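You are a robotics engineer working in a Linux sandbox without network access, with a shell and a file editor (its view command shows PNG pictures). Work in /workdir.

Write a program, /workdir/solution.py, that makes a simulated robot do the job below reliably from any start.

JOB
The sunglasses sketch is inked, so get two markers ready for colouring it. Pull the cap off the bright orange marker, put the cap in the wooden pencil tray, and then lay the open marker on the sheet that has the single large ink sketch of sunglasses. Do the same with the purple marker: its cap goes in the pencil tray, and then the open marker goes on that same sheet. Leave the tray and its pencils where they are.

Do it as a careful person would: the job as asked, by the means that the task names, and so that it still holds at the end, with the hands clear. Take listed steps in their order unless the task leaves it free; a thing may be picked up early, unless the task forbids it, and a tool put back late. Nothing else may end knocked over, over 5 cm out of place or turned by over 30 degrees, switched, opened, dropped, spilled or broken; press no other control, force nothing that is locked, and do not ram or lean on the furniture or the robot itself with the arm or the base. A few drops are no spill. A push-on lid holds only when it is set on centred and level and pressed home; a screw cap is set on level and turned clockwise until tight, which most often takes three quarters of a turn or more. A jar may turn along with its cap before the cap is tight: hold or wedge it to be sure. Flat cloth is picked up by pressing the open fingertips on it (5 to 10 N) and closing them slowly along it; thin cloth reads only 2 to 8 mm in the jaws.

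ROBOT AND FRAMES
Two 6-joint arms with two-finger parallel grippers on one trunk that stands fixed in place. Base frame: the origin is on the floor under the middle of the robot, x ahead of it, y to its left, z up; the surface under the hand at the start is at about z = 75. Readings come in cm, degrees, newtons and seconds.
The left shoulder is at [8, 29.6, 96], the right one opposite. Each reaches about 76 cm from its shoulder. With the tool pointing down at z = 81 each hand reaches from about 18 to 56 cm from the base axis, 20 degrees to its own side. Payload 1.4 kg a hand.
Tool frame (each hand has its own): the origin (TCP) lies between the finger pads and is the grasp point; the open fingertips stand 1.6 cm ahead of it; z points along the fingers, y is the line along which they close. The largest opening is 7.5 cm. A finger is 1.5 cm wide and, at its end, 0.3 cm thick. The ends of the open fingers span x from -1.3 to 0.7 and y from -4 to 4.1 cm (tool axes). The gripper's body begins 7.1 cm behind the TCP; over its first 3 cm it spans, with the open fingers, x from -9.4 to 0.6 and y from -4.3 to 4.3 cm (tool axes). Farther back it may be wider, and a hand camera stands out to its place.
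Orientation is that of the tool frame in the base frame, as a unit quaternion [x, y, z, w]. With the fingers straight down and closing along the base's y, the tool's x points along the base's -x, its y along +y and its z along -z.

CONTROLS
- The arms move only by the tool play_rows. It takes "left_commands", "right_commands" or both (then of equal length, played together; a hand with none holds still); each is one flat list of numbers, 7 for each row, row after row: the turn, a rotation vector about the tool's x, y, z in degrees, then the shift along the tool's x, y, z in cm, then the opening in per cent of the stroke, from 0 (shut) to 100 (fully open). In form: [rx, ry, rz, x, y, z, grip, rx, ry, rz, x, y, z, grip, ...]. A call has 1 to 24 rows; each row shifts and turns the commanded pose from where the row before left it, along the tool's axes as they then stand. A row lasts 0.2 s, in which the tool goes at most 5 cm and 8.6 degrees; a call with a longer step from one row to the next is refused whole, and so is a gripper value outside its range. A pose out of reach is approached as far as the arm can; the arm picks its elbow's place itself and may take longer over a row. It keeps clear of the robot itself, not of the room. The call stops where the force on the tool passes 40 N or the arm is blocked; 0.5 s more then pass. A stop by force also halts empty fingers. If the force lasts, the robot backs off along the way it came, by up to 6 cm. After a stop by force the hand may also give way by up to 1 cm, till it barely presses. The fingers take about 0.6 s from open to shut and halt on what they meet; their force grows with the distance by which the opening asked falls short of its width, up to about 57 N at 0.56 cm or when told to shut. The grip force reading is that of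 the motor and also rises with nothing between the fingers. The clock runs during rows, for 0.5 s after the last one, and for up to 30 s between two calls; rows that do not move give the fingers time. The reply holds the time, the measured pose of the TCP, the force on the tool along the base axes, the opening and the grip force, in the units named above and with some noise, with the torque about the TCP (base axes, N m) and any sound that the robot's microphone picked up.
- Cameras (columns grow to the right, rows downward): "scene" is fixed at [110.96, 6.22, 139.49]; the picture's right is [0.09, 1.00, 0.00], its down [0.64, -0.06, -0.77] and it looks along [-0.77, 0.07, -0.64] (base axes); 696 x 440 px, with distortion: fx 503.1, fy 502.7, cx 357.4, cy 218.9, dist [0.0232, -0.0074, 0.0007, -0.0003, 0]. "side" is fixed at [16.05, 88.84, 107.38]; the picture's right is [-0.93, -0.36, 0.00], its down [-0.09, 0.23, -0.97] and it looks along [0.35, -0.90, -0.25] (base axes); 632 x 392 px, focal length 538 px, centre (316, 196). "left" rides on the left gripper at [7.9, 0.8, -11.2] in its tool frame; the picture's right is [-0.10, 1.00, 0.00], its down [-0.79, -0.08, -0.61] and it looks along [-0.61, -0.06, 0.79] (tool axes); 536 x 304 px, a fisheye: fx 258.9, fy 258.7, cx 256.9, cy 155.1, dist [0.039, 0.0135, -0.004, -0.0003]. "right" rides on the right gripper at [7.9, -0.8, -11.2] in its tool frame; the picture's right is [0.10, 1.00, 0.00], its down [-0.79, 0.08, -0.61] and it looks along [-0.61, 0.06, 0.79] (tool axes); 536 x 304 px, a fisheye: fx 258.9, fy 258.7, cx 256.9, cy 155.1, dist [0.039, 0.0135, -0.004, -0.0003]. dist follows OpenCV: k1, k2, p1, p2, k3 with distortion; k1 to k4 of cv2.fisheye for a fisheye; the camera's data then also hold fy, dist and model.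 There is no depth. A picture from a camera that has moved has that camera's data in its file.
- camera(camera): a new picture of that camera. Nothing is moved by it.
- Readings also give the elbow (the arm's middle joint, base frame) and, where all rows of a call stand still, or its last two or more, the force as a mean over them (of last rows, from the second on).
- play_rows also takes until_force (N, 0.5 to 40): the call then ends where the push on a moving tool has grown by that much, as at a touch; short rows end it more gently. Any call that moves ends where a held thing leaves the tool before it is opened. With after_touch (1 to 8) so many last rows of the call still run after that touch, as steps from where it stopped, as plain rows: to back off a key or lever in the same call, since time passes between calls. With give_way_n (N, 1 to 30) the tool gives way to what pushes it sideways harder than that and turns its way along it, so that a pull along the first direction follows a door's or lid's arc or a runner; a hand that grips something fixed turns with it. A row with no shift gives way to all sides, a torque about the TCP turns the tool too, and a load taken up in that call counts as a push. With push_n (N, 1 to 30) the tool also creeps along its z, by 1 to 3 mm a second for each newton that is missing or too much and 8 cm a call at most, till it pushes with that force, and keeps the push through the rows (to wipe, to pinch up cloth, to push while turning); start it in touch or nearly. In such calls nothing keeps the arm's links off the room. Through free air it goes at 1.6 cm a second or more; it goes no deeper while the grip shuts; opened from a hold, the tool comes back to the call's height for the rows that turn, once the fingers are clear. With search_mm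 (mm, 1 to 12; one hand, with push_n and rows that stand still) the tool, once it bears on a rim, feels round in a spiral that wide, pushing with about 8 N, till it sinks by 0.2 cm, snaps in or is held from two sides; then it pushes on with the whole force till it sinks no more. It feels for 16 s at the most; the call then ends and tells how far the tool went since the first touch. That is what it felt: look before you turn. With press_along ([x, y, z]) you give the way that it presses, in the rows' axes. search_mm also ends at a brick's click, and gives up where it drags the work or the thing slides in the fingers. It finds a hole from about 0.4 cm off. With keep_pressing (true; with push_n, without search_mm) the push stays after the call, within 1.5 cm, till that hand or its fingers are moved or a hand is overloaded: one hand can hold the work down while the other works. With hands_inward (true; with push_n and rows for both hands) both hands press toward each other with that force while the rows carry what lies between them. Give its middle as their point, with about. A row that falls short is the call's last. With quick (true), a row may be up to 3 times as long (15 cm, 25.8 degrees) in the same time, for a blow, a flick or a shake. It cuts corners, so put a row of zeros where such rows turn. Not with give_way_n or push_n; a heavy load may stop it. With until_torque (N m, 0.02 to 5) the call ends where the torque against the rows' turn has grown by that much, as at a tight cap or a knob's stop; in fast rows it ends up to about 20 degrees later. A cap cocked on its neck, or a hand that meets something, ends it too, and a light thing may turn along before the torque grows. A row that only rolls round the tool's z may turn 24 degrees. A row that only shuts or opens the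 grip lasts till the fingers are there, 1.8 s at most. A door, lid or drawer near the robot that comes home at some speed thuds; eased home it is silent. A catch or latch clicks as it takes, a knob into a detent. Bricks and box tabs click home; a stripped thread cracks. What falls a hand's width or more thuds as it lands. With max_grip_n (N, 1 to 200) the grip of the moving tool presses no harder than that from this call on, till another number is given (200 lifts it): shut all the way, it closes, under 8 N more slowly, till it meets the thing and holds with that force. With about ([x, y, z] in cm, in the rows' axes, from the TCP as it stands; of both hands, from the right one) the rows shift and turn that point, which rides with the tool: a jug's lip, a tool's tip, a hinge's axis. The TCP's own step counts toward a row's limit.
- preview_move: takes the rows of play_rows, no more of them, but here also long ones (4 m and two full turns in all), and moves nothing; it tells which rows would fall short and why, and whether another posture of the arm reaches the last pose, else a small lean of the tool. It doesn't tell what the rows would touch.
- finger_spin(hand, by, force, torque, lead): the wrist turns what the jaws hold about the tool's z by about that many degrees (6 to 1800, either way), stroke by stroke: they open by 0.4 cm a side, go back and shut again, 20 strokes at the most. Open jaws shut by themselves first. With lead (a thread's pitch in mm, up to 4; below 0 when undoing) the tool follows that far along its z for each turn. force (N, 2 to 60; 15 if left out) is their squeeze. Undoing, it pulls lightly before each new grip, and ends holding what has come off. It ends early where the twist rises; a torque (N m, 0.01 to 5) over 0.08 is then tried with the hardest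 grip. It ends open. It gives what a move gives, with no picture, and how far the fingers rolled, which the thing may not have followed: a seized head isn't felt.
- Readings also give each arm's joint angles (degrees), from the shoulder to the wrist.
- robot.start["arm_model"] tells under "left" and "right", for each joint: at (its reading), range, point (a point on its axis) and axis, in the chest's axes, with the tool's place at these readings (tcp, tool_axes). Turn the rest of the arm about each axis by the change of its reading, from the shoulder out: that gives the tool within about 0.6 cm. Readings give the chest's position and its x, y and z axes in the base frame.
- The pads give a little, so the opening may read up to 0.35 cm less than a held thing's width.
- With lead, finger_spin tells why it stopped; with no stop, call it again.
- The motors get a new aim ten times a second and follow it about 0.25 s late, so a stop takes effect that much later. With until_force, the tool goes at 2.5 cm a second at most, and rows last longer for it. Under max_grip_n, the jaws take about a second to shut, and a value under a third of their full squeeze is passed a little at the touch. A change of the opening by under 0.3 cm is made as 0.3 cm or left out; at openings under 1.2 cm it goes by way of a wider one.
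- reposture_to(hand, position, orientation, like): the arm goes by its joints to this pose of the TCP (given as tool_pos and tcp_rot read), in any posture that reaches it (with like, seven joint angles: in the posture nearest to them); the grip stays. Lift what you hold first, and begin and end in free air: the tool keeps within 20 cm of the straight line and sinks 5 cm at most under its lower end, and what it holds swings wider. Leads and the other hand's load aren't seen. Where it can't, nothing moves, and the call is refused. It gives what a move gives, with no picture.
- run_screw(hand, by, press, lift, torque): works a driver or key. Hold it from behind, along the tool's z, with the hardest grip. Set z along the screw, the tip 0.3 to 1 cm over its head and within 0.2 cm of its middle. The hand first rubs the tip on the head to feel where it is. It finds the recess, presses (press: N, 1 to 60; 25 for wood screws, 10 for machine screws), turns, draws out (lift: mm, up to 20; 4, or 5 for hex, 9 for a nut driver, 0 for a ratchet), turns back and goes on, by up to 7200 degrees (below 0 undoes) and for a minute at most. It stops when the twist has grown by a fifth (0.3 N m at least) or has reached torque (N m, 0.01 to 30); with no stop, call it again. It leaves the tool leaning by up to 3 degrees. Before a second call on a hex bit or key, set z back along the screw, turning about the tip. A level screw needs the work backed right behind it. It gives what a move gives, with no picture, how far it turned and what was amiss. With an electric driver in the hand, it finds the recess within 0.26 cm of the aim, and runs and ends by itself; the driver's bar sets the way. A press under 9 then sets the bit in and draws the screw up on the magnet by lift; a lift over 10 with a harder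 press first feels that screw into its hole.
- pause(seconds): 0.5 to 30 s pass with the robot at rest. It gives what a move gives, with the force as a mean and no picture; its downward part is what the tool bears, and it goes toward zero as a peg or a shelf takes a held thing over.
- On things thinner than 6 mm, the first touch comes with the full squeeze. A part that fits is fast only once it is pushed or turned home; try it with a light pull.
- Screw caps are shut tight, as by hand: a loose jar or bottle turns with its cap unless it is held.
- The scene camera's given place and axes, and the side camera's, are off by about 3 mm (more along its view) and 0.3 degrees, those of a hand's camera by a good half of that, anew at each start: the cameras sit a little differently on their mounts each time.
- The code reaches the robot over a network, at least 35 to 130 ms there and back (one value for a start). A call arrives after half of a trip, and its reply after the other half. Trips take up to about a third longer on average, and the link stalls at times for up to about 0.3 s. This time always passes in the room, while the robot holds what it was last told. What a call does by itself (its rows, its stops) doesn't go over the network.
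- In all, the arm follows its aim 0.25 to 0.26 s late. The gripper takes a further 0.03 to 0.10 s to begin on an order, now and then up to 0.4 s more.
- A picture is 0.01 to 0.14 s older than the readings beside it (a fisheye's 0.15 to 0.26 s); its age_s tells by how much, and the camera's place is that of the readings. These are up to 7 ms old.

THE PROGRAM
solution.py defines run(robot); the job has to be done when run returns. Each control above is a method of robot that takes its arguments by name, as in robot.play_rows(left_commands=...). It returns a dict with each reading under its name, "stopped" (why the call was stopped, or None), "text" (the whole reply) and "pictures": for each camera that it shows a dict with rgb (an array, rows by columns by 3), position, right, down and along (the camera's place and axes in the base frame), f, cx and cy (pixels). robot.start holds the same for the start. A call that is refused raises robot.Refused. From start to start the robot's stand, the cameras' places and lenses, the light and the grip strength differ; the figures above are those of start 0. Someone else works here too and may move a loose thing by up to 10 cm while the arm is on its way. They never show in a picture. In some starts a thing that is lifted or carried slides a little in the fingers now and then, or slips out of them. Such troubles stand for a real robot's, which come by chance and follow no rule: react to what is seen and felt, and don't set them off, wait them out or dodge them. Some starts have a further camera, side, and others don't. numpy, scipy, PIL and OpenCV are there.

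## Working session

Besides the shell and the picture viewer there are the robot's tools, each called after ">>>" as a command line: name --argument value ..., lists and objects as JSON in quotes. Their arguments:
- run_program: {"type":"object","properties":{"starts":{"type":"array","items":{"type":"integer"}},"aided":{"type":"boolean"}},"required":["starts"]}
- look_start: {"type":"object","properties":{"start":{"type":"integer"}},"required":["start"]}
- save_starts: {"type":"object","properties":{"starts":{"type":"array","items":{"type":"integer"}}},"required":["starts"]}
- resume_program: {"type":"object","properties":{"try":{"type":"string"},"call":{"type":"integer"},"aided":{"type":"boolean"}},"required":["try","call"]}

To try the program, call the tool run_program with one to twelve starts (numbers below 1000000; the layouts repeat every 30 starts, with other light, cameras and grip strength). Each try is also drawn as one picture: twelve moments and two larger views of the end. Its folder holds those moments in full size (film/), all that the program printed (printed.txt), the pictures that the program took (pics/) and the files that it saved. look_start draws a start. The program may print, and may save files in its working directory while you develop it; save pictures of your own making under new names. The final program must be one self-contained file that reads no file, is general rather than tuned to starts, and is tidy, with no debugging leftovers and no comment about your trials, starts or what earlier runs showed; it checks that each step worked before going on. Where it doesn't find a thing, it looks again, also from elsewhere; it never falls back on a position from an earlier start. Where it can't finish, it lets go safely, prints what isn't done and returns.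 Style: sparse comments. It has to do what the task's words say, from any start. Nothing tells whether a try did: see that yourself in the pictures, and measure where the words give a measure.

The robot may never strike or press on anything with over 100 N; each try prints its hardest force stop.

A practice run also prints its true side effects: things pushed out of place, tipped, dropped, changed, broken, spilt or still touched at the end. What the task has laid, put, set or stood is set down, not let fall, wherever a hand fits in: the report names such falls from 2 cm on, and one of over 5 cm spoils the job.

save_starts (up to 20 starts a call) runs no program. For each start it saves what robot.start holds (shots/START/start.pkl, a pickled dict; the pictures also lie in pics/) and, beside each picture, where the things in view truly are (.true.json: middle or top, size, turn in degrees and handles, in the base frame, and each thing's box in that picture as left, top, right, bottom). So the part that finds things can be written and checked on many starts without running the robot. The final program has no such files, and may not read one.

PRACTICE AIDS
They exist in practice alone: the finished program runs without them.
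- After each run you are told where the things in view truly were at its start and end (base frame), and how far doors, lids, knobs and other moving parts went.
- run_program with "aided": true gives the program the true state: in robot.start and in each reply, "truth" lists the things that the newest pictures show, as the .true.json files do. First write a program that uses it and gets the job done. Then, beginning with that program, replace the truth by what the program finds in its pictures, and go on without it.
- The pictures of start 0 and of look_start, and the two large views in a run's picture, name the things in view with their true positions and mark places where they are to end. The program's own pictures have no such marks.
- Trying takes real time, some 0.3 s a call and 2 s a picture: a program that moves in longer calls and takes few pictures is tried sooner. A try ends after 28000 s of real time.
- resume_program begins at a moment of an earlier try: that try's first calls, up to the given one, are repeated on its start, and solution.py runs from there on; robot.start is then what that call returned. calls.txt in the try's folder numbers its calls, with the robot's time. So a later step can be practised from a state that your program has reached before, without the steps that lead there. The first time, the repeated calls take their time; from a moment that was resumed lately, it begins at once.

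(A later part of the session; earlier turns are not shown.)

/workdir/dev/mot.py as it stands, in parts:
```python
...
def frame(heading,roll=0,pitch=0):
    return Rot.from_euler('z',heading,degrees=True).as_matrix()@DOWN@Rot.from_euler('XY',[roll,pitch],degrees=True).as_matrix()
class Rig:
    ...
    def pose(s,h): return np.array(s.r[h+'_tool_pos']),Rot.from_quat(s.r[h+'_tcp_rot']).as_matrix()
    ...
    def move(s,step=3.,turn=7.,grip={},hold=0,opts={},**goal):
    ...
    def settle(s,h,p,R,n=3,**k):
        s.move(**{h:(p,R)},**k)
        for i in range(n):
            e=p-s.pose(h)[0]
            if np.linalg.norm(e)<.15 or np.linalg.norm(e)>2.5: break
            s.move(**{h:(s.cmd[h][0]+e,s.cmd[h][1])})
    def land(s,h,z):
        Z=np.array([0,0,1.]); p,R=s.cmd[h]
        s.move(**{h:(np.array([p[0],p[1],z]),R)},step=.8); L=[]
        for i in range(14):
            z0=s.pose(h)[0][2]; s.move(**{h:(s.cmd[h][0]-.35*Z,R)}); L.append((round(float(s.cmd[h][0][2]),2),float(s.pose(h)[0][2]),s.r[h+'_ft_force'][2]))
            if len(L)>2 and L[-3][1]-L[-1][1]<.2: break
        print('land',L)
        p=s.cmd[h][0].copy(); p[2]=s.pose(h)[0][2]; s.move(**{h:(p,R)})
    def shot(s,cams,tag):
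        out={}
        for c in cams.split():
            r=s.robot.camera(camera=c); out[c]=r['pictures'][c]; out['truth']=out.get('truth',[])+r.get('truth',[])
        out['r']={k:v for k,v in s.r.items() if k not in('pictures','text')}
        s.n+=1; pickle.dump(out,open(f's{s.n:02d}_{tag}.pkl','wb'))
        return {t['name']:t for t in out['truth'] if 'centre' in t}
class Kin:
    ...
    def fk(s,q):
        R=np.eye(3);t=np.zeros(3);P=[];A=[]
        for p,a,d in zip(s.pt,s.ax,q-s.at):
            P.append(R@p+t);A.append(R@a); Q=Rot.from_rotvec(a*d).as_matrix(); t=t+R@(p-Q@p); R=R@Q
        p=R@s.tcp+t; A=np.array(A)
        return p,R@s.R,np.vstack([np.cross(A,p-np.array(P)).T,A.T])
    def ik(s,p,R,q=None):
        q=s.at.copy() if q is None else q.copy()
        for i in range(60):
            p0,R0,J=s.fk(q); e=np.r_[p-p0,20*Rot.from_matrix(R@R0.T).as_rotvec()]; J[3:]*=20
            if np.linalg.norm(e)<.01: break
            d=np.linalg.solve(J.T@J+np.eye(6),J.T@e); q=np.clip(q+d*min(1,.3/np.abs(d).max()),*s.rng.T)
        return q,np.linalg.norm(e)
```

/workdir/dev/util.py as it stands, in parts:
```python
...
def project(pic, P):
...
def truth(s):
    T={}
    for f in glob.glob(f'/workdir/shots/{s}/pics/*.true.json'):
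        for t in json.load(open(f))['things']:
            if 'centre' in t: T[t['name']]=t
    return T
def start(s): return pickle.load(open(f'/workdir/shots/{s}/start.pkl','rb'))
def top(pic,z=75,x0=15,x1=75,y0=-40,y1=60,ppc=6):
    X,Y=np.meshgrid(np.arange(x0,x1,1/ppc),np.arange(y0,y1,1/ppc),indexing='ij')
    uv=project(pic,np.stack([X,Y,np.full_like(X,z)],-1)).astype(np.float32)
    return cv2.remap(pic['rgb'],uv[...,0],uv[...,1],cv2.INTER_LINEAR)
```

```bash
cd /workdir; cat > dev/t1.py <<'EOF'
import sys; sys.path.insert(0,'dev')
from mot import *; from util import *
from scipy.optimize import least_squares
np.set_printoptions(precision=1,suppress=True,linewidth=170)
def tri(obs):
    r=least_squares(lambda P:np.concatenate([project(start(s)['pictures']['scene'],P)-uv for s,uv in obs]),[10,30,85]); return r.x,np.abs(r.fun).max()
print('plate top front left',tri([(0,(488,123)),(1,(453,83)),(2,(595,201)),(9,(579,177)),(3,(505,121))]))
print('plate bottom front left',tri([(0,(485,149)),(1,(451,111)),(2,(588,229)),(9,(572,207)),(3,(501,150))]))
st=start(2); KP=np.array([80,80,80,10,10,10])
def rep(h,p,head,roll,pitch,sg):
    K=Kin(st,h); R=frame(head,roll,pitch); q,e=K.ik(np.array(p,float),R)
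    p0,R0,J=K.fk(q); d=sg*np.array([np.cos(np.radians(head)),np.sin(np.radians(head)),0]); tau=J[:3].T@d*25/100
    p1,R1,_=K.fk(q+tau/KP)
    print(h,p,'head',head,'roll',roll,'pitch',pitch,'sg',sg,'e %.1f'%e,'q',np.degrees(q).round(),'tau',tau,'recoil',p1-p0,'%.1f'%np.linalg.norm(p1-p0),'rot %.0f'%np.degrees(Rot.from_matrix(R1@R0.T).magnitude()))
for roll in (40,60):
  for pit in (0,25,45):
    rep('left',[36,0,84],0,roll,pit,-1)
  for pit in (0,-25):
    rep('right',[44,0,84],0,-roll,pit,1)
for pit in (0,30,45,60):
    rep('left',[32,4,84],-90,0,pit,-1)
for pit in (30,45):
    rep('left',[32,4,84],-90,-40,pit,-1)
for head in (-20,-40):
    rep('left',[36,3,84],head,30,30,-1); rep('right',[43,-2,84],head,-50,0,1); rep('right',[43,-2,84],head,-50,-25,1)
EOF
python3 dev/t1.py
```

```text
plate top front left (array([15.8, 42.7, 86.5]), np.float64(6.514504539629584))
plate bottom front left (array([15.6, 43.4, 79.4]), np.float64(3.1978975247185133))
left [36, 0, 84] head 0 roll 40 pitch 0 sg -1 e 0.0 q [ 29.  32. 107.  18.  56.  36.] tau [ 7.5  2.6  7.5  4.3 -2.5  0. ] recoil [-14.1   1.8   0.9] 14.2 rot 35
left [36, 0, 84] head 0 roll 40 pitch 25 sg -1 e 0.0 q [28. 56. 69. 63. 45. 15.] tau [ 7.5  2.7  5.9  3.9 -0.9  0. ] recoil [-9.6  0.6  3. ] 10.1 rot 29
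left [36, 0, 84] head 0 roll 40 pitch 45 sg -1 e 7.5 q [28. 89. 11. 88. 42. -3.] tau [ 8.2  3.5  3.6  3.9 -1.   0.3] recoil [-9.7 -0.6  3. ] 10.2 rot 29
right [44, 0, 84] head 0 roll -40 pitch 0 sg 1 e 0.0 q [24. 47. 82. 33. 54. 31.] tau [-7.5 -2.7 -6.9 -4.5  2.1 -0. ] recoil [15.2 -2.3  6.8] 16.8 rot 36
right [44, 0, 84] head 0 roll -40 pitch -25 sg 1 e 0.0 q [ 29.  31. 113.  -7.  72.  45.] tau [-7.5 -2.6 -7.6 -4.   3.  -0. ] recoil [14.  -4.  11.6] 18.6 rot 37
left [36, 0, 84] head 0 roll 60 pitch 0 sg -1 e 0.0 q [ 24.  35. 118.  -9.  38.  42.] tau [ 7.5  2.7  7.6  3.3 -2.8  0. ] recoil [-12.1   0.7   0.6] 12.1 rot 32
left [36, 0, 84] head 0 roll 60 pitch 25 sg -1 e 0.0 q [24. 57. 77. 54. 27.  5.] tau [ 7.5  2.7  6.   3.2 -0.3  0. ] recoil [-8.2  0.1  1.2] 8.3 rot 25
left [36, 0, 84] head 0 roll 60 pitch 45 sg -1 e 13.5 q [ 27.  83.  27.  88.  29. -22.] tau [ 8.   3.3  4.   3.3 -0.1  0.3] recoil [-8.  -0.4  2. ] 8.3 rot 26
right [44, 0, 84] head 0 roll -60 pitch 0 sg 1 e 0.0 q [20. 47. 94.  8. 36. 36.] tau [-7.5 -2.8 -7.  -3.4  2.5 -0. ] recoil [13.  -3.3  5.1] 14.3 rot 32
right [44, 0, 84] head 0 roll -60 pitch -25 sg 1 e 0.0 q [ 24.  36. 123. -36.  57.  57.] tau [-7.5 -2.7 -7.6 -2.9  3.5 -0. ] recoil [12.8 -5.5  9.1] 16.6 rot 35
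left [32, 4, 84] head -90 roll 0 pitch 0 sg -1 e 0.0 q [ 49.  34.  93.  53.  90. -41.] tau [-6.5  2.3  6.4  4.6  2.7  0. ] recoil [-3.6 13.9  3.8] 14.8 rot 36
left [32, 4, 84] head -90 roll 0 pitch 30 sg -1 e 0.0 q [ 56.  60.  58.  87. 106. -31.] tau [-6.5  2.5  5.2  3.9  1.6  0. ] recoil [-0.4  8.8  6.1] 10.7 rot 29
left [32, 4, 84] head -90 roll 0 pitch 45 sg -1 e 16.1 q [ 58.  84.  14.  88. 113. -25.] tau [-8.   3.4  4.   4.6  1.8 -0.1] recoil [-0.2 12.1  4.2] 12.8 rot 33
left [32, 4, 84] head -90 roll 0 pitch 60 sg -1 e 21.5 q [ 59.  81.  25.  86. 118. -19.] tau [-7.6  3.7  4.6  4.3  1.4 -0.1] recoil [-0.2 10.6  4.5] 11.5 rot 31
left [32, 4, 84] head -90 roll -40 pitch 30 sg -1 e 0.0 q [ 65.  51.  82.  65. 136.  -7.] tau [-6.5  2.7  6.5  3.7  0.4  0. ] recoil [-1.2  8.6  3.6] 9.4 rot 28
left [32, 4, 84] head -90 roll -40 pitch 45 sg -1 e 3.1 q [ 63.  69.  55.  88. 136.   7.] tau [-6.7  3.   5.1  3.1 -0.1 -0.1] recoil [-0.5  6.7  3.5] 7.6 rot 25
left [36, 3, 84] head -20 roll 30 pitch 30 sg -1 e 7.8 q [30. 82. 15. 88. 59. -6.] tau [ 4.1  3.7  4.6  5.2 -0.4  0.2] recoil [-11.    3.4   4.4] 12.3 rot 37
right [43, -2, 84] head -20 roll -50 pitch 0 sg 1 e 0.0 q [ 22.  34. 114.  -6.  55.  54.] tau [-9.7 -2.2 -6.3 -3.1  3.4 -0. ] recoil [14.  -6.6  6.2] 16.6 rot 35
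right [43, -2, 84] head -20 roll -50 pitch -25 sg 1 e 0.0 q [ 30.  26. 132. -32.  83.  65.] tau [-9.7 -1.9 -5.8 -2.5  3.8 -0. ] recoil [11.6 -8.1  8.4] 16.5 rot 35
left [36, 3, 84] head -40 roll 30 pitch 30 sg -1 e 13.6 q [ 35.  86.   2.  88.  67. -19.] tau [0.1 3.8 4.2 5.8 0.3 0.3] recoil [-11.1   8.    3.2] 14.1 rot 40
right [43, -2, 84] head -40 roll -50 pitch 0 sg 1 e 0.0 q [ 26.  28. 127. -22.  72.  74.] tau [-11.3  -1.2  -3.7  -1.6   4.   -0. ] recoil [11.2 -9.7  3.7] 15.3 rot 32
right [43, -2, 84] head -40 roll -50 pitch -25 sg 1 e 0.0 q [ 37.  24. 135. -32. 105.  82.] tau [-11.3  -0.7  -2.   -0.8   4.2  -0. ] recoil [  7.7 -11.2   3.7] 14.1 rot 32
```

>>> save_starts --starts '[100,101,102,103,104,105,106,107,108,109,110,111,112,113,114,115,116,117,118,119]'

```text
shots/100: start.pkl, pics/000_scene.true.json, pics/000_right.true.json, pics/000_left.true.json, pics/000_side.true.json
shots/101: start.pkl, pics/000_scene.true.json, pics/000_right.true.json, pics/000_left.true.json, pics/000_side.true.json
shots/102: start.pkl, pics/000_scene.true.json, pics/000_right.true.json, pics/000_left.true.json, pics/000_side.true.json
shots/103: start.pkl, pics/000_scene.true.json, pics/000_right.true.json, pics/000_left.true.json, pics/000_side.true.json
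shots/104: start.pkl, pics/000_scene.true.json, pics/000_right.true.json, pics/000_left.true.json, pics/000_side.true.json
shots/105: start.pkl, pics/000_scene.true.json, pics/000_right.true.json, pics/000_left.true.json, pics/000_side.true.json
shots/106: start.pkl, pics/000_scene.true.json, pics/000_right.true.json, pics/000_left.true.json, pics/000_side.true.json
shots/107: start.pkl, pics/000_scene.true.json, pics/000_right.true.json, pics/000_left.true.json, pics/000_side.true.json
shots/108: start.pkl, pics/000_scene.true.json, pics/000_right.true.json, pics/000_left.true.json, pics/000_side.true.json
shots/109: start.pkl, pics/000_scene.true.json, pics/000_right.true.json, pics/000_left.true.json, pics/000_side.true.json
shots/110: start.pkl, pics/000_scene.true.json, pics/000_right.true.json, pics/000_left.true.json, pics/000_side.true.json
shots/111: start.pkl, pics/000_scene.true.json, pics/000_right.true.json, pics/000_left.true.json, pics/000_side.true.json
shots/112: start.pkl, pics/000_scene.true.json, pics/000_right.true.json, pics/000_left.true.json, pics/000_side.true.json
shots/113: start.pkl, pics/000_scene.true.json, pics/000_right.true.json, pics/000_left.true.json, pics/000_side.true.json
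shots/114: start.pkl, pics/000_scene.true.json, pics/000_right.true.json, pics/000_left.true.json, pics/000_side.true.json
shots/115: start.pkl, pics/000_scene.true.json, pics/000_right.true.json, pics/000_left.true.json, pics/000_side.true.json
shots/116: start.pkl, pics/000_scene.true.json, pics/000_right.true.json, pics/000_left.true.json, pics/000_side.true.json
shots/117: start.pkl, pics/000_scene.true.json, pics/000_right.true.json, pics/000_left.true.json, pics/000_side.true.json
shots/118: start.pkl, pics/000_scene.true.json, pics/000_right.true.json, pics/000_left.true.json, pics/000_side.true.json
shots/119: start.pkl, pics/000_scene.true.json, pics/000_right.true.json, pics/000_left.true.json, pics/000_side.true.json
```

```bash
cd /workdir; python3 -c "
import sys,os; sys.path.insert(0,'dev')
from util import *
ims=[]
S=sorted(int(s) for s in os.listdir('shots'))
for s in S[12:]:
    d=start(s);T=truth(s); y=T['pencil tray']['centre'][1]
    im=top(d['pictures']['scene'],z=75.6,x0=20,x1=62,y0=y-7,y1=y+55,ppc=4)[:168,:248,::-1].copy()
    cv2.putText(im,str(s),(3,12),0,.4,(0,255,255),1); ims.append(im)
    if 'side' not in d['pictures']: print(s,'no side')
cv2.imwrite('view/a.png',np.vstack([np.hstack(ims[i:i+6]) for i in range(0,48,6)]))
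"
```

```text
(no output)
```

View /workdir/view/a.png

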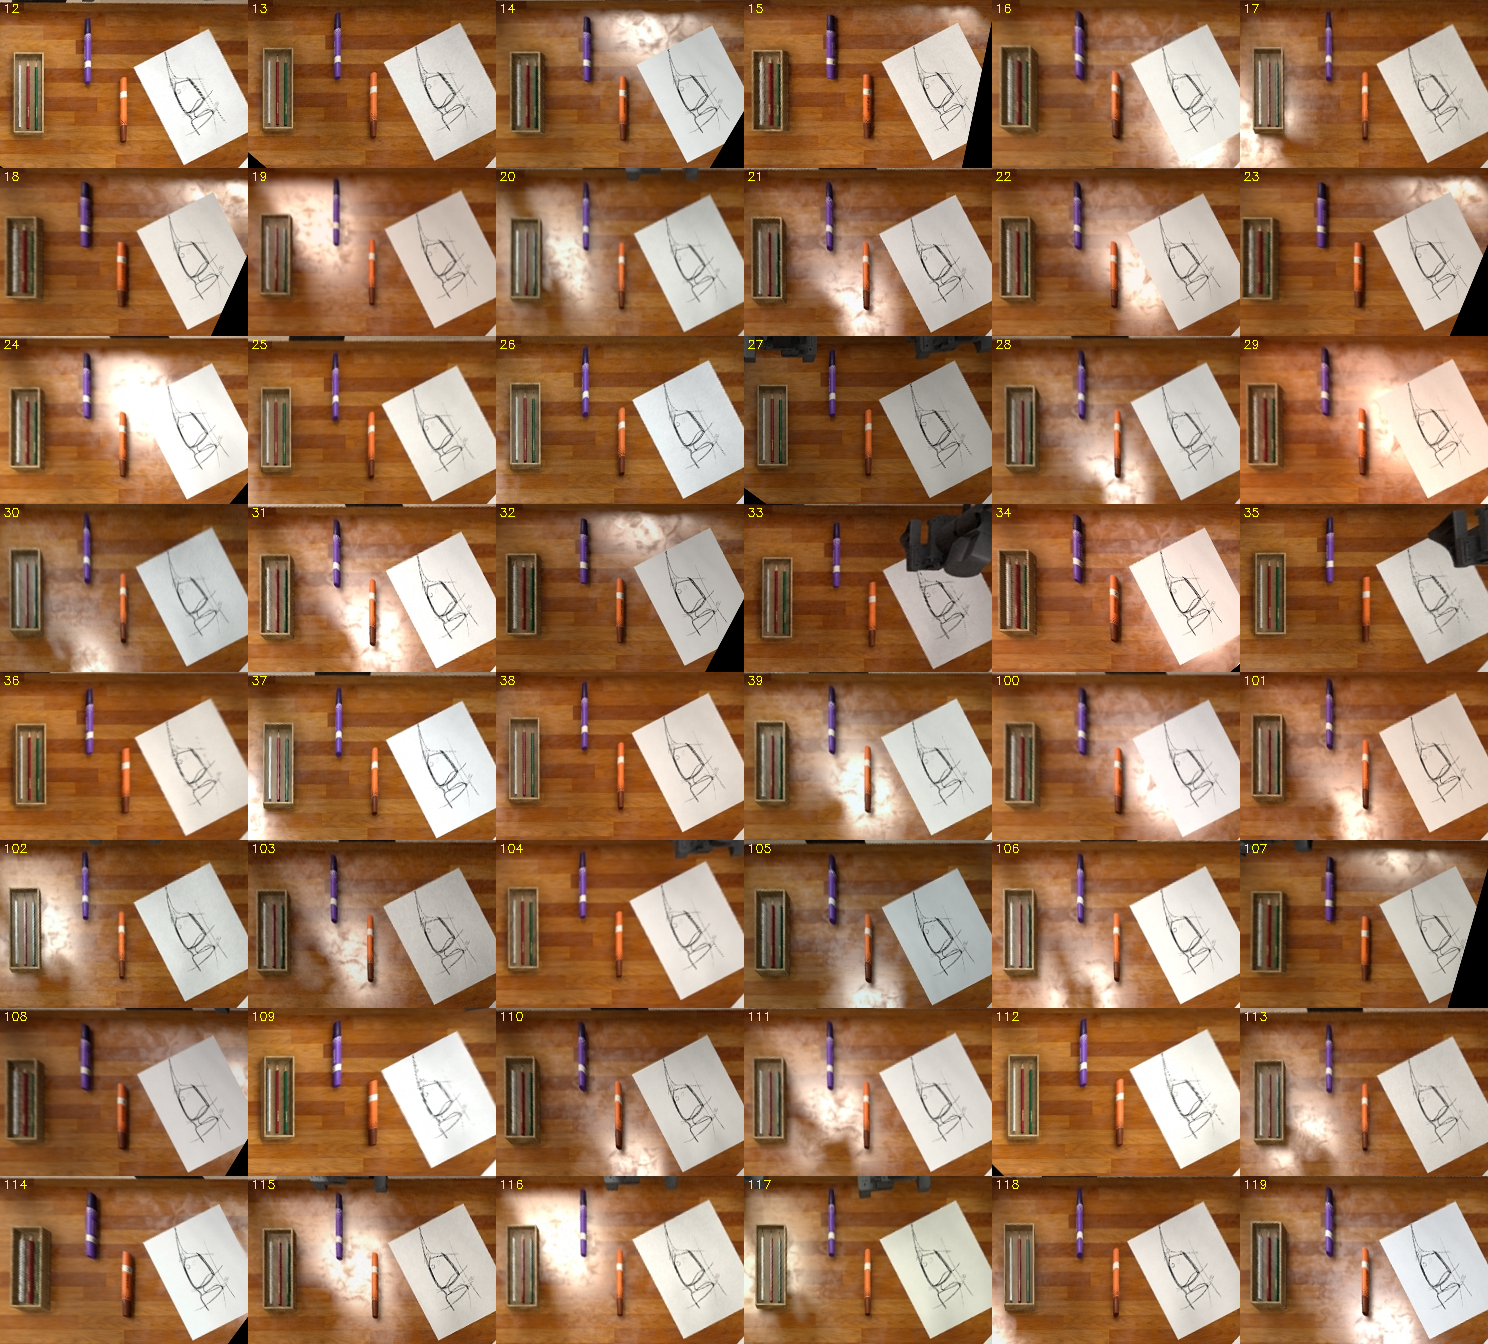

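```bash
cd /workdir; cat > solution.py <<'EOF'
import sys; sys.path.insert(0,'/workdir/dev')
from mot import *
X=np.array([1.,0,0]); Z=np.array([0,0,1.])
class Spy:
    def __init__(s,robot): s.robot=robot; s.start=robot.start; s.T={}; s.n=0; s.up(robot.start); s.f=open('trace.txt','w')
    def up(s,r):
        for t in r.get('truth',[]):
            if 'centre' in t: s.T[t['name']]=t
    def __getattr__(s,a):
        def f(**k):
            r=getattr(s.robot,a)(**k); s.up(r); s.n+=1
            if 'time_s' in r: print(s.n,r['time_s'],r['left_tool_pos'],r['left_width'],r['right_tool_pos'],r['right_width'],[(n[:2]+n[-3:],t['centre'],t.get('yaw'),t.get('tilt')) for n,t in s.T.items() if n[:5] in('carro','grape','penci','sungl')],r['stopped'],r.get('heard'),file=s.f,flush=True)
            if r.get('stopped') or r.get('heard'): print('  EVENT',s.n,r['stopped'],r.get('heard'))
            return r
        return f
def run(robot):
    robot=Spy(robot); g=Rig(robot); T=robot.T; C=lambda n:np.array(T[n]['centre'])
    def pt(tag): print(tag,[(T[n]['centre'],T[n]['yaw'],T[n]['tilt']) for n in (name,name+' cap')],g.r['left_tool_pos'],g.r['right_tool_pos'],g.r['left_width'],g.r['right_width'],g.r['left_grasp_force'])
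    for k,(name,sg) in enumerate((('carrot orange marker',1),('grape purple marker',-1))):
        s0=5.5 if sg>0 else 6.5
        def P():
            p=C(name)+sg*(s0-7.5)*X; p[2]=76.6; return p
        g.move(right=(np.array([30,-24,90.]),frame(0)),left=(P()+9*Z-2*X,frame(0)),grip={'left':100,'right':100}); g.shot('left','high')
        g.settle('left',P()+3*Z,frame(0)); g.shot('left','low'); g.settle('left',P()+2.5*Z,frame(0),grip={'left':60})
        g.land('left',77); g.shot('left','down')
        g.move(left=g.cmd['left'],grip={'left':0}); pt('shut')
        g.move(left=(P()+4*Z,frame(0)))
        m=np.array([42,0,80.7]); RL=frame(0,50); RR=frame(0,-50)
        g.settle('left',m+sg*(s0-10)*X-RL[:,2]*.9,RL); g.shot('left','present'); pt('present')
        if g.r['left_width']<1: g.shot('scene','lost'); continue
        PR=lambda:C(name+' cap')+X*(0 if sg>0 else -1.0)-RR[:,2]*.6
        g.move(right=(PR()-RR[:,2]*9,RR))
        g.settle('right',PR()-RR[:,2]*4,RR); g.shot('right','r4')
        g.settle('right',PR(),RR,step=1,grip={'right':55}); g.shot('right','r0')
        g.move(right=g.cmd['right'],grip={'right':0}); pt('rshut')
        K={h:Kin(robot.start,h) for h in g.cmd}; c0=dict(g.cmd); q0={h:np.radians(g.r[h+'_joint angles'])[K[h].use] for h in K}; m0={h:g.pose(h) for h in K}
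        for F in np.arange(4,30,1.5):
            goal={}
            for h,kk in(('left',-1),('right',1)):
                p0,R0,J=K[h].fk(q0[h]); p1,R1,_=K[h].fk(q0[h]+J[:3].T@(X*sg*kk*F)/100/np.array([80,80,80,10,10,10]))
                goal[h]=(c0[h][0]+p1-p0,R1@R0.T@c0[h][1])
            g.move(**goal,step=.6)
            print('pull',F,*[(np.round(g.pose(h)[0]-m0[h][0],1).tolist(),np.round(Rot.from_matrix(g.pose(h)[1]@m0[h][1].T).as_rotvec(degrees=True)).tolist(),g.r[h+'_ft_force'],g.r[h+'_width']) for h in K])
            if ((g.pose('right')[0]-m0['right'][0])-(g.pose('left')[0]-m0['left'][0]))[0]*sg>4.5: break
        pt(f'popped {F}')
        TR=lambda z:np.r_[C('pencil tray')[:2]+[3.5*sg,1.05*sg],z]
        g.move(right=(g.cmd['right'][0]+[0,-6,1],RR),left=(c0['left'][0]+[-2*sg,3,0],frame(0))); g.shot('left','open')
        g.settle('right',TR(83),frame(0)); g.shot('right','tray')
        g.settle('right',TR(80),frame(0)); g.shot('right','tray2')
        g.settle('right',TR(78.2),frame(0),step=.5); g.shot('right','tray3'); pt('tray')
        g.move(right=g.cmd['right'],grip={'right':30})
        g.move(right=(TR(86),frame(0))); g.move(right=g.cmd['right'],grip={'right':100},hold=2); g.shot('right','trayafter'); pt('trayafter')
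        sh=C('sunglasses sketch')+[-2*sg,3*sg,0]; sh[2]=80.5
        g.settle('left',sh,frame(0)); g.shot('left scene','sheet'); pt('sheet')
        g.land('left',77.3); pt('landed')
        g.move(left=g.cmd['left'],grip={'left':35})
        g.move(left=(sh+6*Z,frame(0))); g.move(left=g.cmd['left'],grip={'left':100},hold=2); g.shot('left scene','sheetafter'); pt('sheetafter')
    print(' '*2500)
EOF
cp solution.py dev/exp2.py
cat > dev/t2.py <<'EOF'
import sys,os; sys.path.insert(0,'dev')
from util import *
np.set_printoptions(precision=2,suppress=True,linewidth=170)
S=sorted(int(s) for s in os.listdir('shots')); D={}
for s in S:
    d=start(s);T=truth(s); y=T['pencil tray']['centre'][1]
    for c in ('scene','left','right'):
        im=top(d['pictures'][c],z=75.6,x0=24,x1=60,y0=y-7,y1=y+55,ppc=4).astype(float)+4
        R,G,B=im.transpose(2,0,1); w=(R>1.35*G)&(G>1.35*B); W=np.median(im[w],0)
        n=im/W*[160,92,42]; r,g,b=n.transpose(2,0,1)
        D.setdefault((c[0]=='s','wood'),[]).append(W)
        def add(k,f,N): D.setdefault((c[0]=='s',k),[]).append(np.median(n.reshape(-1,3)[np.argsort(-f.ravel())[:N]],0))
        if c!='right': add('orange',r-g,120); add('paper',np.minimum(b,r),6000)
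        if c!='left': add('purple',B-G,120)
        D.setdefault((c[0]=='s','wood99 r-g,r/g,1%r/g'),[]).append([np.percentile((r-g)[w],97),np.percentile((r/g)[w],97),np.percentile((r/g)[w],3)])
for k,v in D.items(): print(k,*np.percentile(v,[2,50,98],axis=0))
EOF
python3 dev/t2.py
```

```text
(True, 'wood') [112.26  66.9   25.72] [142.  85.  40.] [166.82  99.    54.  ]
(True, 'orange') [232.54 114.73  53.37] [271.4  136.77  72.42] [289.51 147.8   89.41]
(True, 'paper') [248.3  227.9  184.47] [261.91 245.5  225.32] [280.17 259.07 295.38]
(True, 'purple') [121.85  76.17 120.56] [136.39  87.69 158.72] [144.91  98.06 223.32]
(True, 'wood99 r-g,r/g,1%r/g') [76.85  2.    1.43] [78.82  2.1   1.5 ] [82.29  2.22  1.55]
(False, 'wood') [130.38  79.38  36.  ] [155.  95.  44.] [185.72 110.62  55.62]
(False, 'orange') [212.77 109.53  51.05] [249.27 125.24  62.79] [278.75 137.61  73.37]
(False, 'paper') [220.43 207.34 184.87] [245.57 225.49 204.14] [268.94 252.68 244.74]
(False, 'wood99 r-g,r/g,1%r/g') [76.55  2.01  1.42] [78.95  2.08  1.49] [84.78  2.39  1.59]
(False, 'purple') [126.92  77.92 157.72] [133.68  82.14 173.7 ] [138.92  86.81 190.8 ]
```

>>> run_program --starts '[1,3,4,5,6,7,8,9]' --aided true

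```text
start 1: the program ran to its end; ended at 125 s after 141 calls; force stops 0; side effects: none; picture: runs/010_start1/film.png
truly, at the start (base frame, cm): carrot orange marker middle [46.5, 6.0, 75.8], turned -90.0 degrees; pencil tray top [43.0, -18.0, 75.4], turned -90.0 degrees; sunglasses sketch middle [43.0, 25.0, 75.0], its own corners [[25.6, 28.2, 75.0], [35.5, 9.0, 75.0], [60.4, 21.8, 75.0], [50.5, 41.0, 75.0]], 100% lying open; grape purple marker middle [32.5, -3.0, 75.8], turned -90.0 degrees; green HB pencil middle [43.1, -15.9, 75.7], turned 90.0 degrees; red 2B pencil middle [42.9, -18.0, 75.7], turned 90.0 degrees; pencil tray middle [43.0, -18.0, 75.8], turned -90.0 degrees; white 2H pencil middle [42.7, -20.1, 75.7], turned 90.0 degrees; grape purple marker cap middle [26.1, -3.0, 75.8], turned -90.0 degrees; carrot orange marker cap middle [52.9, 6.0, 75.8], turned -90.0 degrees; blank sheet middle [63.4, 48.2, 75.0], its own corners [[60.4, 65.6, 75.0], [45.8, 49.7, 75.0], [66.3, 30.8, 75.0], [81.0, 46.7, 75.0]], 100% lying open; black felt pen cap middle [63.6, -31.2, 75.7], turned -120.0 degrees; eraser middle [58.0, -46.0, 75.6], turned -20.0 degrees; ruler roller middle [75.5, -20.8, 75.9], turned to 0.1 degrees (shut 0.0, open 360.0); rolling ruler middle [77.3, -19.8, 76.0], turned -61.0 degrees
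truly, at the end (base frame, cm): carrot orange marker middle [42.7, 27.6, 75.8], turned -91.0 degrees; pencil tray top [43.0, -18.0, 75.4], turned -90.0 degrees; sunglasses sketch middle [42.8, 24.0, 75.0], its own corners [[25.4, 27.1, 75.0], [35.4, 7.9, 75.0], [60.2, 20.9, 75.0], [50.1, 40.0, 75.0]], 100% lying open; grape purple marker middle [44.0, 20.9, 75.8], turned -93.0 degrees; grape purple marker cap middle [41.3, -19.1, 76.1], turned -93.0 degrees; white 2H pencil middle [42.7, -20.1, 75.7], turned 90.0 degrees; red 2B pencil middle [42.9, -18.0, 75.7], turned 85.0 degrees; pencil tray middle [43.0, -18.0, 75.8], turned -90.0 degrees; green HB pencil middle [43.1, -15.7, 75.7], turned 91.0 degrees; carrot orange marker cap middle [46.9, -16.7, 76.1], turned 88.0 degrees; black felt pen cap middle [63.6, -31.2, 75.7], turned -120.0 degrees; blank sheet middle [63.4, 48.2, 75.0], its own corners [[60.4, 65.6, 75.0], [45.8, 49.7, 75.0], [66.3, 30.8, 75.0], [81.0, 46.7, 75.0]], 100% lying open; eraser middle [58.0, -46.0, 75.6], turned -20.0 degrees; ruler roller middle [75.5, -20.8, 75.9], turned to 0.1 degrees (shut 0.0, open 360.0); rolling ruler middle [77.3, -19.8, 76.0], turned -61.0 degrees; black felt pen middle [78.1, 3.4, 75.5], turned -49.0 degrees
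truly, parts that move: ruler roller turns from 0 (shut) to 360 (open) degrees: 0.1 at the start, 0.1 to 0.1 on the way, 0.1 at the end

start 3: the program ran to its end; ended at 137 s after 150 calls; force stops 0; side effects: none; picture: runs/010_start3/film.png
truly, at the start (base frame, cm): carrot orange marker middle [46.5, 16.0, 75.8], turned -90.0 degrees; pencil tray top [43.0, -8.0, 75.4], turned -90.0 degrees; sunglasses sketch middle [43.0, 35.0, 75.0], its own corners [[25.6, 38.2, 75.0], [35.5, 19.0, 75.0], [60.4, 31.8, 75.0], [50.5, 51.0, 75.0]], 100% lying open; grape purple marker middle [32.5, 7.0, 75.8], turned -90.0 degrees; white 2H pencil middle [42.7, -10.1, 75.7], turned 90.0 degrees; red 2B pencil middle [42.9, -8.0, 75.7], turned 90.0 degrees; pencil tray middle [43.0, -8.0, 75.8], turned -90.0 degrees; green HB pencil middle [43.1, -5.9, 75.7], turned 90.0 degrees; grape purple marker cap middle [26.1, 7.0, 75.8], turned -90.0 degrees; carrot orange marker cap middle [52.9, 16.0, 75.8], turned -90.0 degrees; black felt pen cap middle [63.6, -21.2, 75.7], turned -120.0 degrees; eraser middle [58.0, -36.0, 75.6], turned -20.0 degrees
truly, at the end (base frame, cm): carrot orange marker middle [43.2, 38.0, 75.8], turned -91.0 degrees; pencil tray top [43.0, -8.0, 75.4], turned -90.0 degrees; sunglasses sketch middle [43.0, 35.4, 75.0], its own corners [[25.6, 38.3, 75.0], [35.7, 19.3, 75.0], [60.4, 32.4, 75.0], [50.2, 51.5, 75.0]], 100% lying open; grape purple marker middle [44.3, 32.1, 75.8], turned -90.0 degrees; grape purple marker cap middle [40.3, -9.3, 76.3], turned 164.0 degrees; red 2B pencil middle [42.8, -8.6, 75.7], turned 85.0 degrees; white 2H pencil middle [42.7, -10.2, 75.7], turned 91.0 degrees; pencil tray middle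 [43.0, -8.0, 75.8], turned -90.0 degrees; green HB pencil middle [43.1, -5.5, 75.7], turned 93.0 degrees; carrot orange marker cap middle [46.3, -7.6, 76.1], turned -101.0 degrees; black felt pen cap middle [63.6, -21.2, 75.7], turned -120.0 degrees; blank sheet middle [63.4, 58.2, 75.0], its own corners [[60.4, 75.6, 75.0], [45.8, 59.7, 75.0], [66.3, 40.8, 75.0], [81.0, 56.7, 75.0]], 100% lying open; eraser middle [58.0, -36.0, 75.6], turned -20.0 degrees; ruler roller middle [75.5, -10.8, 75.9], turned to 0.1 degrees (shut 0.0, open 360.0); rolling ruler middle [77.3, -9.8, 76.0], turned -61.0 degrees; black felt pen middle [78.1, 13.4, 75.5], turned -49.0 degrees
truly, parts that move: caliper slide slides from 0 (shut) to 150 (open) mm: 0 at the start, 0 to 0 on the way, 0 at the end; ruler roller turns from 0 (shut) to 360 (open) degrees: 0.1 at the start, 0.1 to 0.1 on the way, 0.1 at the end

start 4: the program ran to its end; ended at 147 s after 162 calls; force stops 0; side effects: none; picture: runs/010_start4/film.png
truly, at the start (base frame, cm): carrot orange marker middle [46.5, 6.0, 75.8], turned -90.0 degrees; pencil tray top [43.0, -18.0, 75.4], turned -90.0 degrees; sunglasses sketch middle [43.0, 25.0, 75.0], its own corners [[25.6, 28.2, 75.0], [35.5, 9.0, 75.0], [60.4, 21.8, 75.0], [50.5, 41.0, 75.0]], 100% lying open; grape purple marker middle [32.5, -3.0, 75.8], turned -90.0 degrees; grape purple marker cap middle [26.1, -3.0, 75.8], turned -90.0 degrees; pencil tray middle [43.0, -18.0, 75.8], turned -90.0 degrees; red 2B pencil middle [42.9, -18.0, 75.7], turned 90.0 degrees; green HB pencil middle [43.1, -15.9, 75.7], turned 90.0 degrees; white 2H pencil middle [42.7, -20.1, 75.7], turned 90.0 degrees; blank sheet middle [63.4,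 48.2, 75.0], its own corners [[60.4, 65.6, 75.0], [45.8, 49.7, 75.0], [66.3, 30.8, 75.0], [81.0, 46.7, 75.0]], 100% lying open; carrot orange marker cap middle [52.9, 6.0, 75.8], turned -90.0 degrees; black felt pen cap middle [63.6, -31.2, 75.7], turned -120.0 degrees
truly, at the end (base frame, cm): carrot orange marker middle [43.5, 28.8, 75.8], turned -90.0 degrees; pencil tray top [43.0, -18.0, 75.4], turned -90.0 degrees; sunglasses sketch middle [43.0, 25.6, 75.0], its own corners [[25.6, 28.7, 75.0], [35.5, 9.6, 75.0], [60.3, 22.5, 75.0], [50.4, 41.6, 75.0]], 100% lying open; grape purple marker middle [44.7, 22.3, 75.8], turned -90.0 degrees; grape purple marker cap middle [39.5, -19.1, 76.1], turned 92.0 degrees; red 2B pencil middle [42.8, -18.0, 75.7], turned 89.0 degrees; white 2H pencil middle [42.7, -20.1, 75.7], turned 90.0 degrees; pencil tray middle [43.0, -18.0, 75.8], turned -90.0 degrees; green HB pencil middle [42.9, -15.9, 75.7], turned 90.0 degrees; carrot orange marker cap middle [45.8, -17.0, 76.1], turned 86.0 degrees; black felt pen cap middle [63.6, -31.2, 75.7], turned -120.0 degrees; blank sheet middle [63.4, 48.2, 75.0], its own corners [[60.4, 65.6, 75.0], [45.8, 49.7, 75.0], [66.3, 30.8, 75.0], [81.0, 46.7, 75.0]], 100% lying open; eraser middle [58.0, -46.0, 75.6], turned -20.0 degrees; ruler roller middle [75.5, -20.8, 75.9], turned to 0.1 degrees (shut 0.0, open 360.0); rolling ruler middle [77.3, -19.8, 76.0], turned -61.0 degrees; black felt pen middle [78.1, 3.4, 75.5], turned -49.0 degrees
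truly, parts that move: ruler roller turns from 0 (shut) to 360 (open) degrees: 0.1 at the start, 0.1 to 0.1 on the way, 0.1 at the end

start 5: the program ran to its end; ended at 125 s after 139 calls; force stops 0; side effects: none; picture: runs/010_start5/film.png
truly, at the start (base frame, cm): carrot orange marker middle [46.5, 11.0, 75.8], turned -90.0 degrees; pencil tray top [43.0, -13.0, 75.4], turned -90.0 degrees; sunglasses sketch middle [43.0, 30.0, 75.0], its own corners [[25.6, 33.2, 75.0], [35.5, 14.0, 75.0], [60.4, 26.8, 75.0], [50.5, 46.0, 75.0]], 100% lying open; grape purple marker middle [32.5, 2.0, 75.8], turned -90.0 degrees; red 2B pencil middle [42.9, -13.0, 75.7], turned 90.0 degrees; pencil tray middle [43.0, -13.0, 75.8], turned -90.0 degrees; green HB pencil middle [43.1, -10.9, 75.7], turned 90.0 degrees; white 2H pencil middle [42.7, -15.1, 75.7], turned 90.0 degrees; grape purple marker cap middle [26.1, 2.0, 75.8], turned -90.0 degrees; carrot orange marker cap middle [52.9, 11.0, 75.8], turned -90.0 degrees; black felt pen cap middle [63.6, -26.2, 75.7], turned -120.0 degrees
truly, at the end (base frame, cm): carrot orange marker middle [43.4, 33.4, 75.8], turned -76.0 degrees; pencil tray top [43.0, -13.0, 75.4], turned -90.0 degrees; sunglasses sketch middle [42.6, 33.6, 75.0], its own corners [[42.4, 15.9, 75.0], [59.7, 28.9, 75.0], [42.9, 51.2, 75.0], [25.6, 38.2, 75.0]], 100% lying open; grape purple marker middle [44.6, 30.9, 75.8], turned -88.0 degrees; grape purple marker cap middle [40.8, -14.0, 76.1], turned 179.0 degrees; white 2H pencil middle [42.7, -15.1, 75.7], turned 90.0 degrees; red 2B pencil middle [42.9, -13.0, 75.7], turned 90.0 degrees; pencil tray middle [43.0, -13.0, 75.8], turned -90.0 degrees; green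 HB pencil middle [43.1, -10.9, 75.7], turned 90.0 degrees; carrot orange marker cap middle [46.5, -11.9, 76.1], turned -87.0 degrees; black felt pen cap middle [63.6, -26.2, 75.7], turned -120.0 degrees; blank sheet middle [63.4, 53.3, 75.0], its own corners [[60.5, 70.7, 75.0], [45.8, 54.9, 75.0], [66.3, 35.9, 75.0], [81.0, 51.7, 75.0]], 100% lying open; eraser middle [58.0, -41.0, 75.6], turned -20.0 degrees; ruler roller middle [75.5, -15.8, 75.9], turned to 0.1 degrees (shut 0.0, open 360.0); rolling ruler middle [77.3, -14.8, 76.0], turned -61.0 degrees; black felt pen middle [78.1, 8.4, 75.5], turned -49.0 degrees
truly, parts that move: caliper slide slides from 0 (shut) to 150 (open) mm: 0 at the start, 0 to 0 on the way, 0 at the end; ruler roller turns from 0 (shut) to 360 (open) degrees: 0.1 at the start, 0.1 to 0.1 on the way, 0.1 at the end

start 6: the program ran to its end; ended at 127 s after 146 calls; force stops 0; side effects: none; picture: runs/010_start6/film.png
truly, at the start (base frame, cm): carrot orange marker middle [46.5, 16.0, 75.8], turned -90.0 degrees; pencil tray top [43.0, -8.0, 75.4], turned -90.0 degrees; sunglasses sketch middle [43.0, 35.0, 75.0], its own corners [[25.6, 38.2, 75.0], [35.5, 19.0, 75.0], [60.4, 31.8, 75.0], [50.5, 51.0, 75.0]], 100% lying open; grape purple marker middle [32.5, 7.0, 75.8], turned -90.0 degrees; white 2H pencil middle [42.7, -10.1, 75.7], turned 90.0 degrees; pencil tray middle [43.0, -8.0, 75.8], turned -90.0 degrees; red 2B pencil middle [42.9, -8.0, 75.7], turned 90.0 degrees; green HB pencil middle [43.1, -5.9, 75.7], turned 90.0 degrees; grape purple marker cap middle [26.1, 7.0, 75.8], turned -90.0 degrees; carrot orange marker cap middle [52.9, 16.0, 75.8], turned -90.0 degrees; black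 felt pen cap middle [63.6, -21.2, 75.7], turned -120.0 degrees; eraser middle [58.0, -36.0, 75.6], turned -20.0 degrees
truly, at the end (base frame, cm): carrot orange marker middle [43.1, 38.2, 75.8], turned -90.0 degrees; pencil tray top [43.0, -8.0, 75.4], turned -90.0 degrees; sunglasses sketch middle [42.8, 36.0, 75.0], its own corners [[25.4, 38.9, 75.0], [35.6, 19.8, 75.0], [60.2, 33.1, 75.0], [50.0, 52.1, 75.0]], 100% lying open; grape purple marker middle [44.1, 32.4, 75.8], turned -85.0 degrees; grape purple marker cap middle [40.6, -9.1, 76.1], turned 90.0 degrees; white 2H pencil middle [42.7, -10.2, 75.7], turned 90.0 degrees; red 2B pencil middle [42.9, -8.0, 75.7], turned 90.0 degrees; pencil tray middle [43.0, -8.0, 75.8], turned -90.0 degrees; green HB pencil middle [43.0, -5.7, 75.7], turned 90.0 degrees; carrot orange marker cap middle [46.1, -6.8, 76.1], turned -91.0 degrees; black felt pen cap middle [63.6, -21.2, 75.7], turned -120.0 degrees; blank sheet middle [63.4, 58.2, 75.0], its own corners [[60.4, 75.6, 75.0], [45.8, 59.7, 75.0], [66.3, 40.8, 75.0], [81.0, 56.7, 75.0]], 100% lying open; eraser middle [58.0, -36.0, 75.6], turned -20.0 degrees; ruler roller middle [75.5, -10.8, 75.9], turned to 0.1 degrees (shut 0.0, open 360.0); rolling ruler middle [77.3, -9.8, 76.0], turned -61.0 degrees; black felt pen middle [78.1, 13.4, 75.5], turned -49.0 degrees
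truly, parts that move: caliper slide slides from 0 (shut) to 150 (open) mm: 0 at the start, 0 to 0 on the way, 0 at the end; ruler roller turns from 0 (shut) to 360 (open) degrees: 0.1 at the start, 0.1 to 0.1 on the way, 0.1 at the end

start 7: the program ran to its end; ended at 146 s after 150 calls; force stops 0; side effects: none; picture: runs/010_start7/film.png
truly, at the start (base frame, cm): carrot orange marker middle [46.5, 6.0, 75.8], turned -90.0 degrees; pencil tray top [43.0, -18.0, 75.4], turned -90.0 degrees; sunglasses sketch middle [43.0, 25.0, 75.0], its own corners [[25.6, 28.2, 75.0], [35.5, 9.0, 75.0], [60.4, 21.8, 75.0], [50.5, 41.0, 75.0]], 100% lying open; grape purple marker middle [32.5, -3.0, 75.8], turned -90.0 degrees; grape purple marker cap middle [26.1, -3.0, 75.8], turned -90.0 degrees; green HB pencil middle [43.1, -15.9, 75.7], turned 90.0 degrees; red 2B pencil middle [42.9, -18.0, 75.7], turned 90.0 degrees; pencil tray middle [43.0, -18.0, 75.8], turned -90.0 degrees; white 2H pencil middle [42.7, -20.1, 75.7], turned 90.0 degrees; carrot orange marker cap middle [52.9, 6.0, 75.8], turned -90.0 degrees; blank sheet middle [63.4, 48.2, 75.0], its own corners [[60.4, 65.6, 75.0], [45.8, 49.7, 75.0], [66.3, 30.8, 75.0], [81.0, 46.7, 75.0]], 100% lying open
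truly, at the end (base frame, cm): carrot orange marker middle [43.5, 28.8, 75.8], turned -90.0 degrees; pencil tray top [43.0, -18.0, 75.4], turned -90.0 degrees; sunglasses sketch middle [42.8, 25.6, 75.0], its own corners [[25.4, 28.6, 75.0], [35.5, 9.5, 75.0], [60.2, 22.6, 75.0], [50.1, 41.7, 75.0]], 100% lying open; grape purple marker middle [44.6, 22.2, 75.8], turned -90.0 degrees; grape purple marker cap middle [40.3, -19.1, 76.1], turned -129.0 degrees; white 2H pencil middle [42.7, -20.1, 75.7], turned 90.0 degrees; red 2B pencil middle [42.9, -18.1, 75.7], turned 89.0 degrees; pencil tray middle [43.0, -18.0, 75.8], turned -90.0 degrees; green HB pencil middle [43.1, -15.9, 75.7], turned 90.0 degrees; carrot orange marker cap middle [46.4, -17.1, 76.1], turned 78.0 degrees; black felt pen cap middle [63.6, -31.2, 75.7], turned -120.0 degrees; blank sheet middle [63.4, 48.2, 75.0], its own corners [[60.4, 65.6, 75.0], [45.8, 49.7, 75.0], [66.3, 30.8, 75.0], [81.0, 46.7, 75.0]], 100% lying open; eraser middle [58.0, -46.0, 75.6], turned -20.0 degrees; ruler roller middle [75.5, -20.8, 75.9], turned to 0.1 degrees (shut 0.0, open 360.0); rolling ruler middle [77.3, -19.8, 76.0], turned -61.0 degrees; black felt pen middle [78.1, 3.4, 75.5], turned -49.0 degrees
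truly, parts that move: ruler roller turns from 0 (shut) to 360 (open) degrees: 0.1 at the start, 0.1 to 0.1 on the way, 0.1 at the end

start 8: the program ran to its end; ended at 135 s after 149 calls; force stops 0; side effects: none; picture: runs/010_start8/film.png
truly, at the start (base frame, cm): carrot orange marker middle [46.5, 11.0, 75.8], turned -90.0 degrees; pencil tray top [43.0, -13.0, 75.4], turned -90.0 degrees; sunglasses sketch middle [43.0, 30.0, 75.0], its own corners [[25.6, 33.2, 75.0], [35.5, 14.0, 75.0], [60.4, 26.8, 75.0], [50.5, 46.0, 75.0]], 100% lying open; grape purple marker middle [32.5, 2.0, 75.8], turned -90.0 degrees; white 2H pencil middle [42.7, -15.1, 75.7], turned 90.0 degrees; pencil tray middle [43.0, -13.0, 75.8], turned -90.0 degrees; red 2B pencil middle [42.9, -13.0, 75.7], turned 90.0 degrees; green HB pencil middle [43.1, -10.9, 75.7], turned 90.0 degrees; grape purple marker cap middle [26.1, 2.0, 75.8], turned -90.0 degrees; carrot orange marker cap middle [52.9, 11.0, 75.8], turned -90.0 degrees; black felt pen cap middle [63.6, -26.2, 75.7], turned -120.0 degrees; blank sheet middle [63.4, 53.2, 75.0], its own corners [[60.4, 70.6, 75.0], [45.8, 54.7, 75.0], [66.3, 35.8, 75.0], [81.0, 51.7, 75.0]], 100% lying open; eraser middle [58.0, -41.0, 75.6], turned -20.0 degrees
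truly, at the end (base frame, cm): carrot orange marker middle [42.9, 33.1, 75.8], turned -90.0 degrees; pencil tray top [43.0, -13.0, 75.4], turned -90.0 degrees; sunglasses sketch middle [43.1, 30.2, 75.0], its own corners [[25.7, 33.4, 75.0], [35.7, 14.2, 75.0], [60.5, 27.1, 75.0], [50.6, 46.3, 75.0]], 100% lying open; grape purple marker middle [44.6, 27.0, 75.8], turned -90.0 degrees; grape purple marker cap middle [40.2, -14.1, 76.2], turned 97.0 degrees; white 2H pencil middle [42.7, -15.1, 75.7], turned 90.0 degrees; red 2B pencil middle [42.9, -13.1, 75.7], turned 89.0 degrees; pencil tray middle [43.0, -13.0, 75.8], turned -90.0 degrees; green HB pencil middle [43.1, -10.5, 75.7], turned 92.0 degrees; carrot orange marker cap middle [46.3, -11.7, 76.1], turned 83.0 degrees; black felt pen cap middle [63.6, -26.2, 75.7], turned -120.0 degrees; blank sheet middle [63.4, 53.2, 75.0], its own corners [[60.4, 70.6, 75.0], [45.8, 54.7, 75.0], [66.3, 35.8, 75.0], [81.0, 51.7, 75.0]], 100% lying open; eraser middle [58.0, -41.0, 75.6], turned -20.0 degrees; ruler roller middle [75.5, -15.8, 75.9], turned to 0.1 degrees (shut 0.0, open 360.0); rolling ruler middle [77.3, -14.8, 76.0], turned -61.0 degrees; black felt pen middle [78.1, 8.4, 75.5], turned -49.0 degrees
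truly, parts that move: caliper slide slides from 0 (shut) to 150 (open) mm: 0 at the start, 0 to 0 on the way, 0 at the end; ruler roller turns from 0 (shut) to 360 (open) degrees: 0.1 at the start, 0.1 to 0.1 on the way, 0.1 at the end

start 9: the program ran to its end; ended at 140 s after 147 calls; force stops 0; side effects: none; picture: runs/010_start9/film.png
truly, at the start (base frame, cm): carrot orange marker middle [46.5, 16.0, 75.8], turned -90.0 degrees; pencil tray top [43.0, -8.0, 75.4], turned -90.0 degrees; sunglasses sketch middle [43.0, 35.0, 75.0], its own corners [[25.6, 38.2, 75.0], [35.5, 19.0, 75.0], [60.4, 31.8, 75.0], [50.5, 51.0, 75.0]], 100% lying open; grape purple marker middle [32.5, 7.0, 75.8], turned -90.0 degrees; white 2H pencil middle [42.7, -10.1, 75.7], turned 90.0 degrees; red 2B pencil middle [42.9, -8.0, 75.7], turned 90.0 degrees; pencil tray middle [43.0, -8.0, 75.8], turned -90.0 degrees; green HB pencil middle [43.1, -5.9, 75.7], turned 90.0 degrees; grape purple marker cap middle [26.1, 7.0, 75.8], turned -90.0 degrees; carrot orange marker cap middle [52.9, 16.0, 75.8], turned -90.0 degrees; black felt pen cap middle [63.6, -21.2, 75.7], turned -120.0 degrees; eraser middle [58.0, -36.0, 75.6], turned -20.0 degrees
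truly, at the end (base frame, cm): carrot orange marker middle [42.9, 37.6, 75.8], turned -94.0 degrees; pencil tray top [43.0, -8.0, 75.4], turned -90.0 degrees; sunglasses sketch middle [43.0, 35.0, 75.0], its own corners [[25.7, 38.4, 75.0], [35.4, 19.1, 75.0], [60.4, 31.6, 75.0], [50.7, 50.9, 75.0]], 100% lying open; grape purple marker middle [44.3, 32.0, 75.8], turned -93.0 degrees; grape purple marker cap middle [40.1, -9.3, 76.1], turned 93.0 degrees; white 2H pencil middle [42.7, -10.3, 75.7], turned 91.0 degrees; red 2B pencil middle [42.9, -8.3, 75.7], turned 88.0 degrees; pencil tray middle [43.0, -8.0, 75.8], turned -90.0 degrees; green HB pencil middle [43.1, -5.9, 75.7], turned 90.0 degrees; carrot orange marker cap middle [46.2, -7.2, 76.1], turned -3.0 degrees; black felt pen cap middle [63.6, -21.2, 75.7], turned -120.0 degrees; eraser middle [58.0, -36.0, 75.6], turned -20.0 degrees; blank sheet middle [63.4, 58.2, 75.0], its own corners [[60.4, 75.6, 75.0], [45.8, 59.7, 75.0], [66.3, 40.8, 75.0], [81.0, 56.7, 75.0]], 100% lying open; ruler roller middle [75.5, -10.8, 75.9], turned to 0.1 degrees (shut 0.0, open 360.0); rolling ruler middle [77.3, -9.8, 76.0], turned -61.0 degrees; black felt pen middle [78.1, 13.4, 75.5], turned -49.0 degrees
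truly, parts that move: caliper slide slides from 0 (shut) to 150 (open) mm: 0 at the start, 0 to 0 on the way, 0 at the end; ruler roller turns from 0 (shut) to 360 (open) degrees: 0.1 at the start, 0.1 to 0.1 on the way, 0.1 at the end
```

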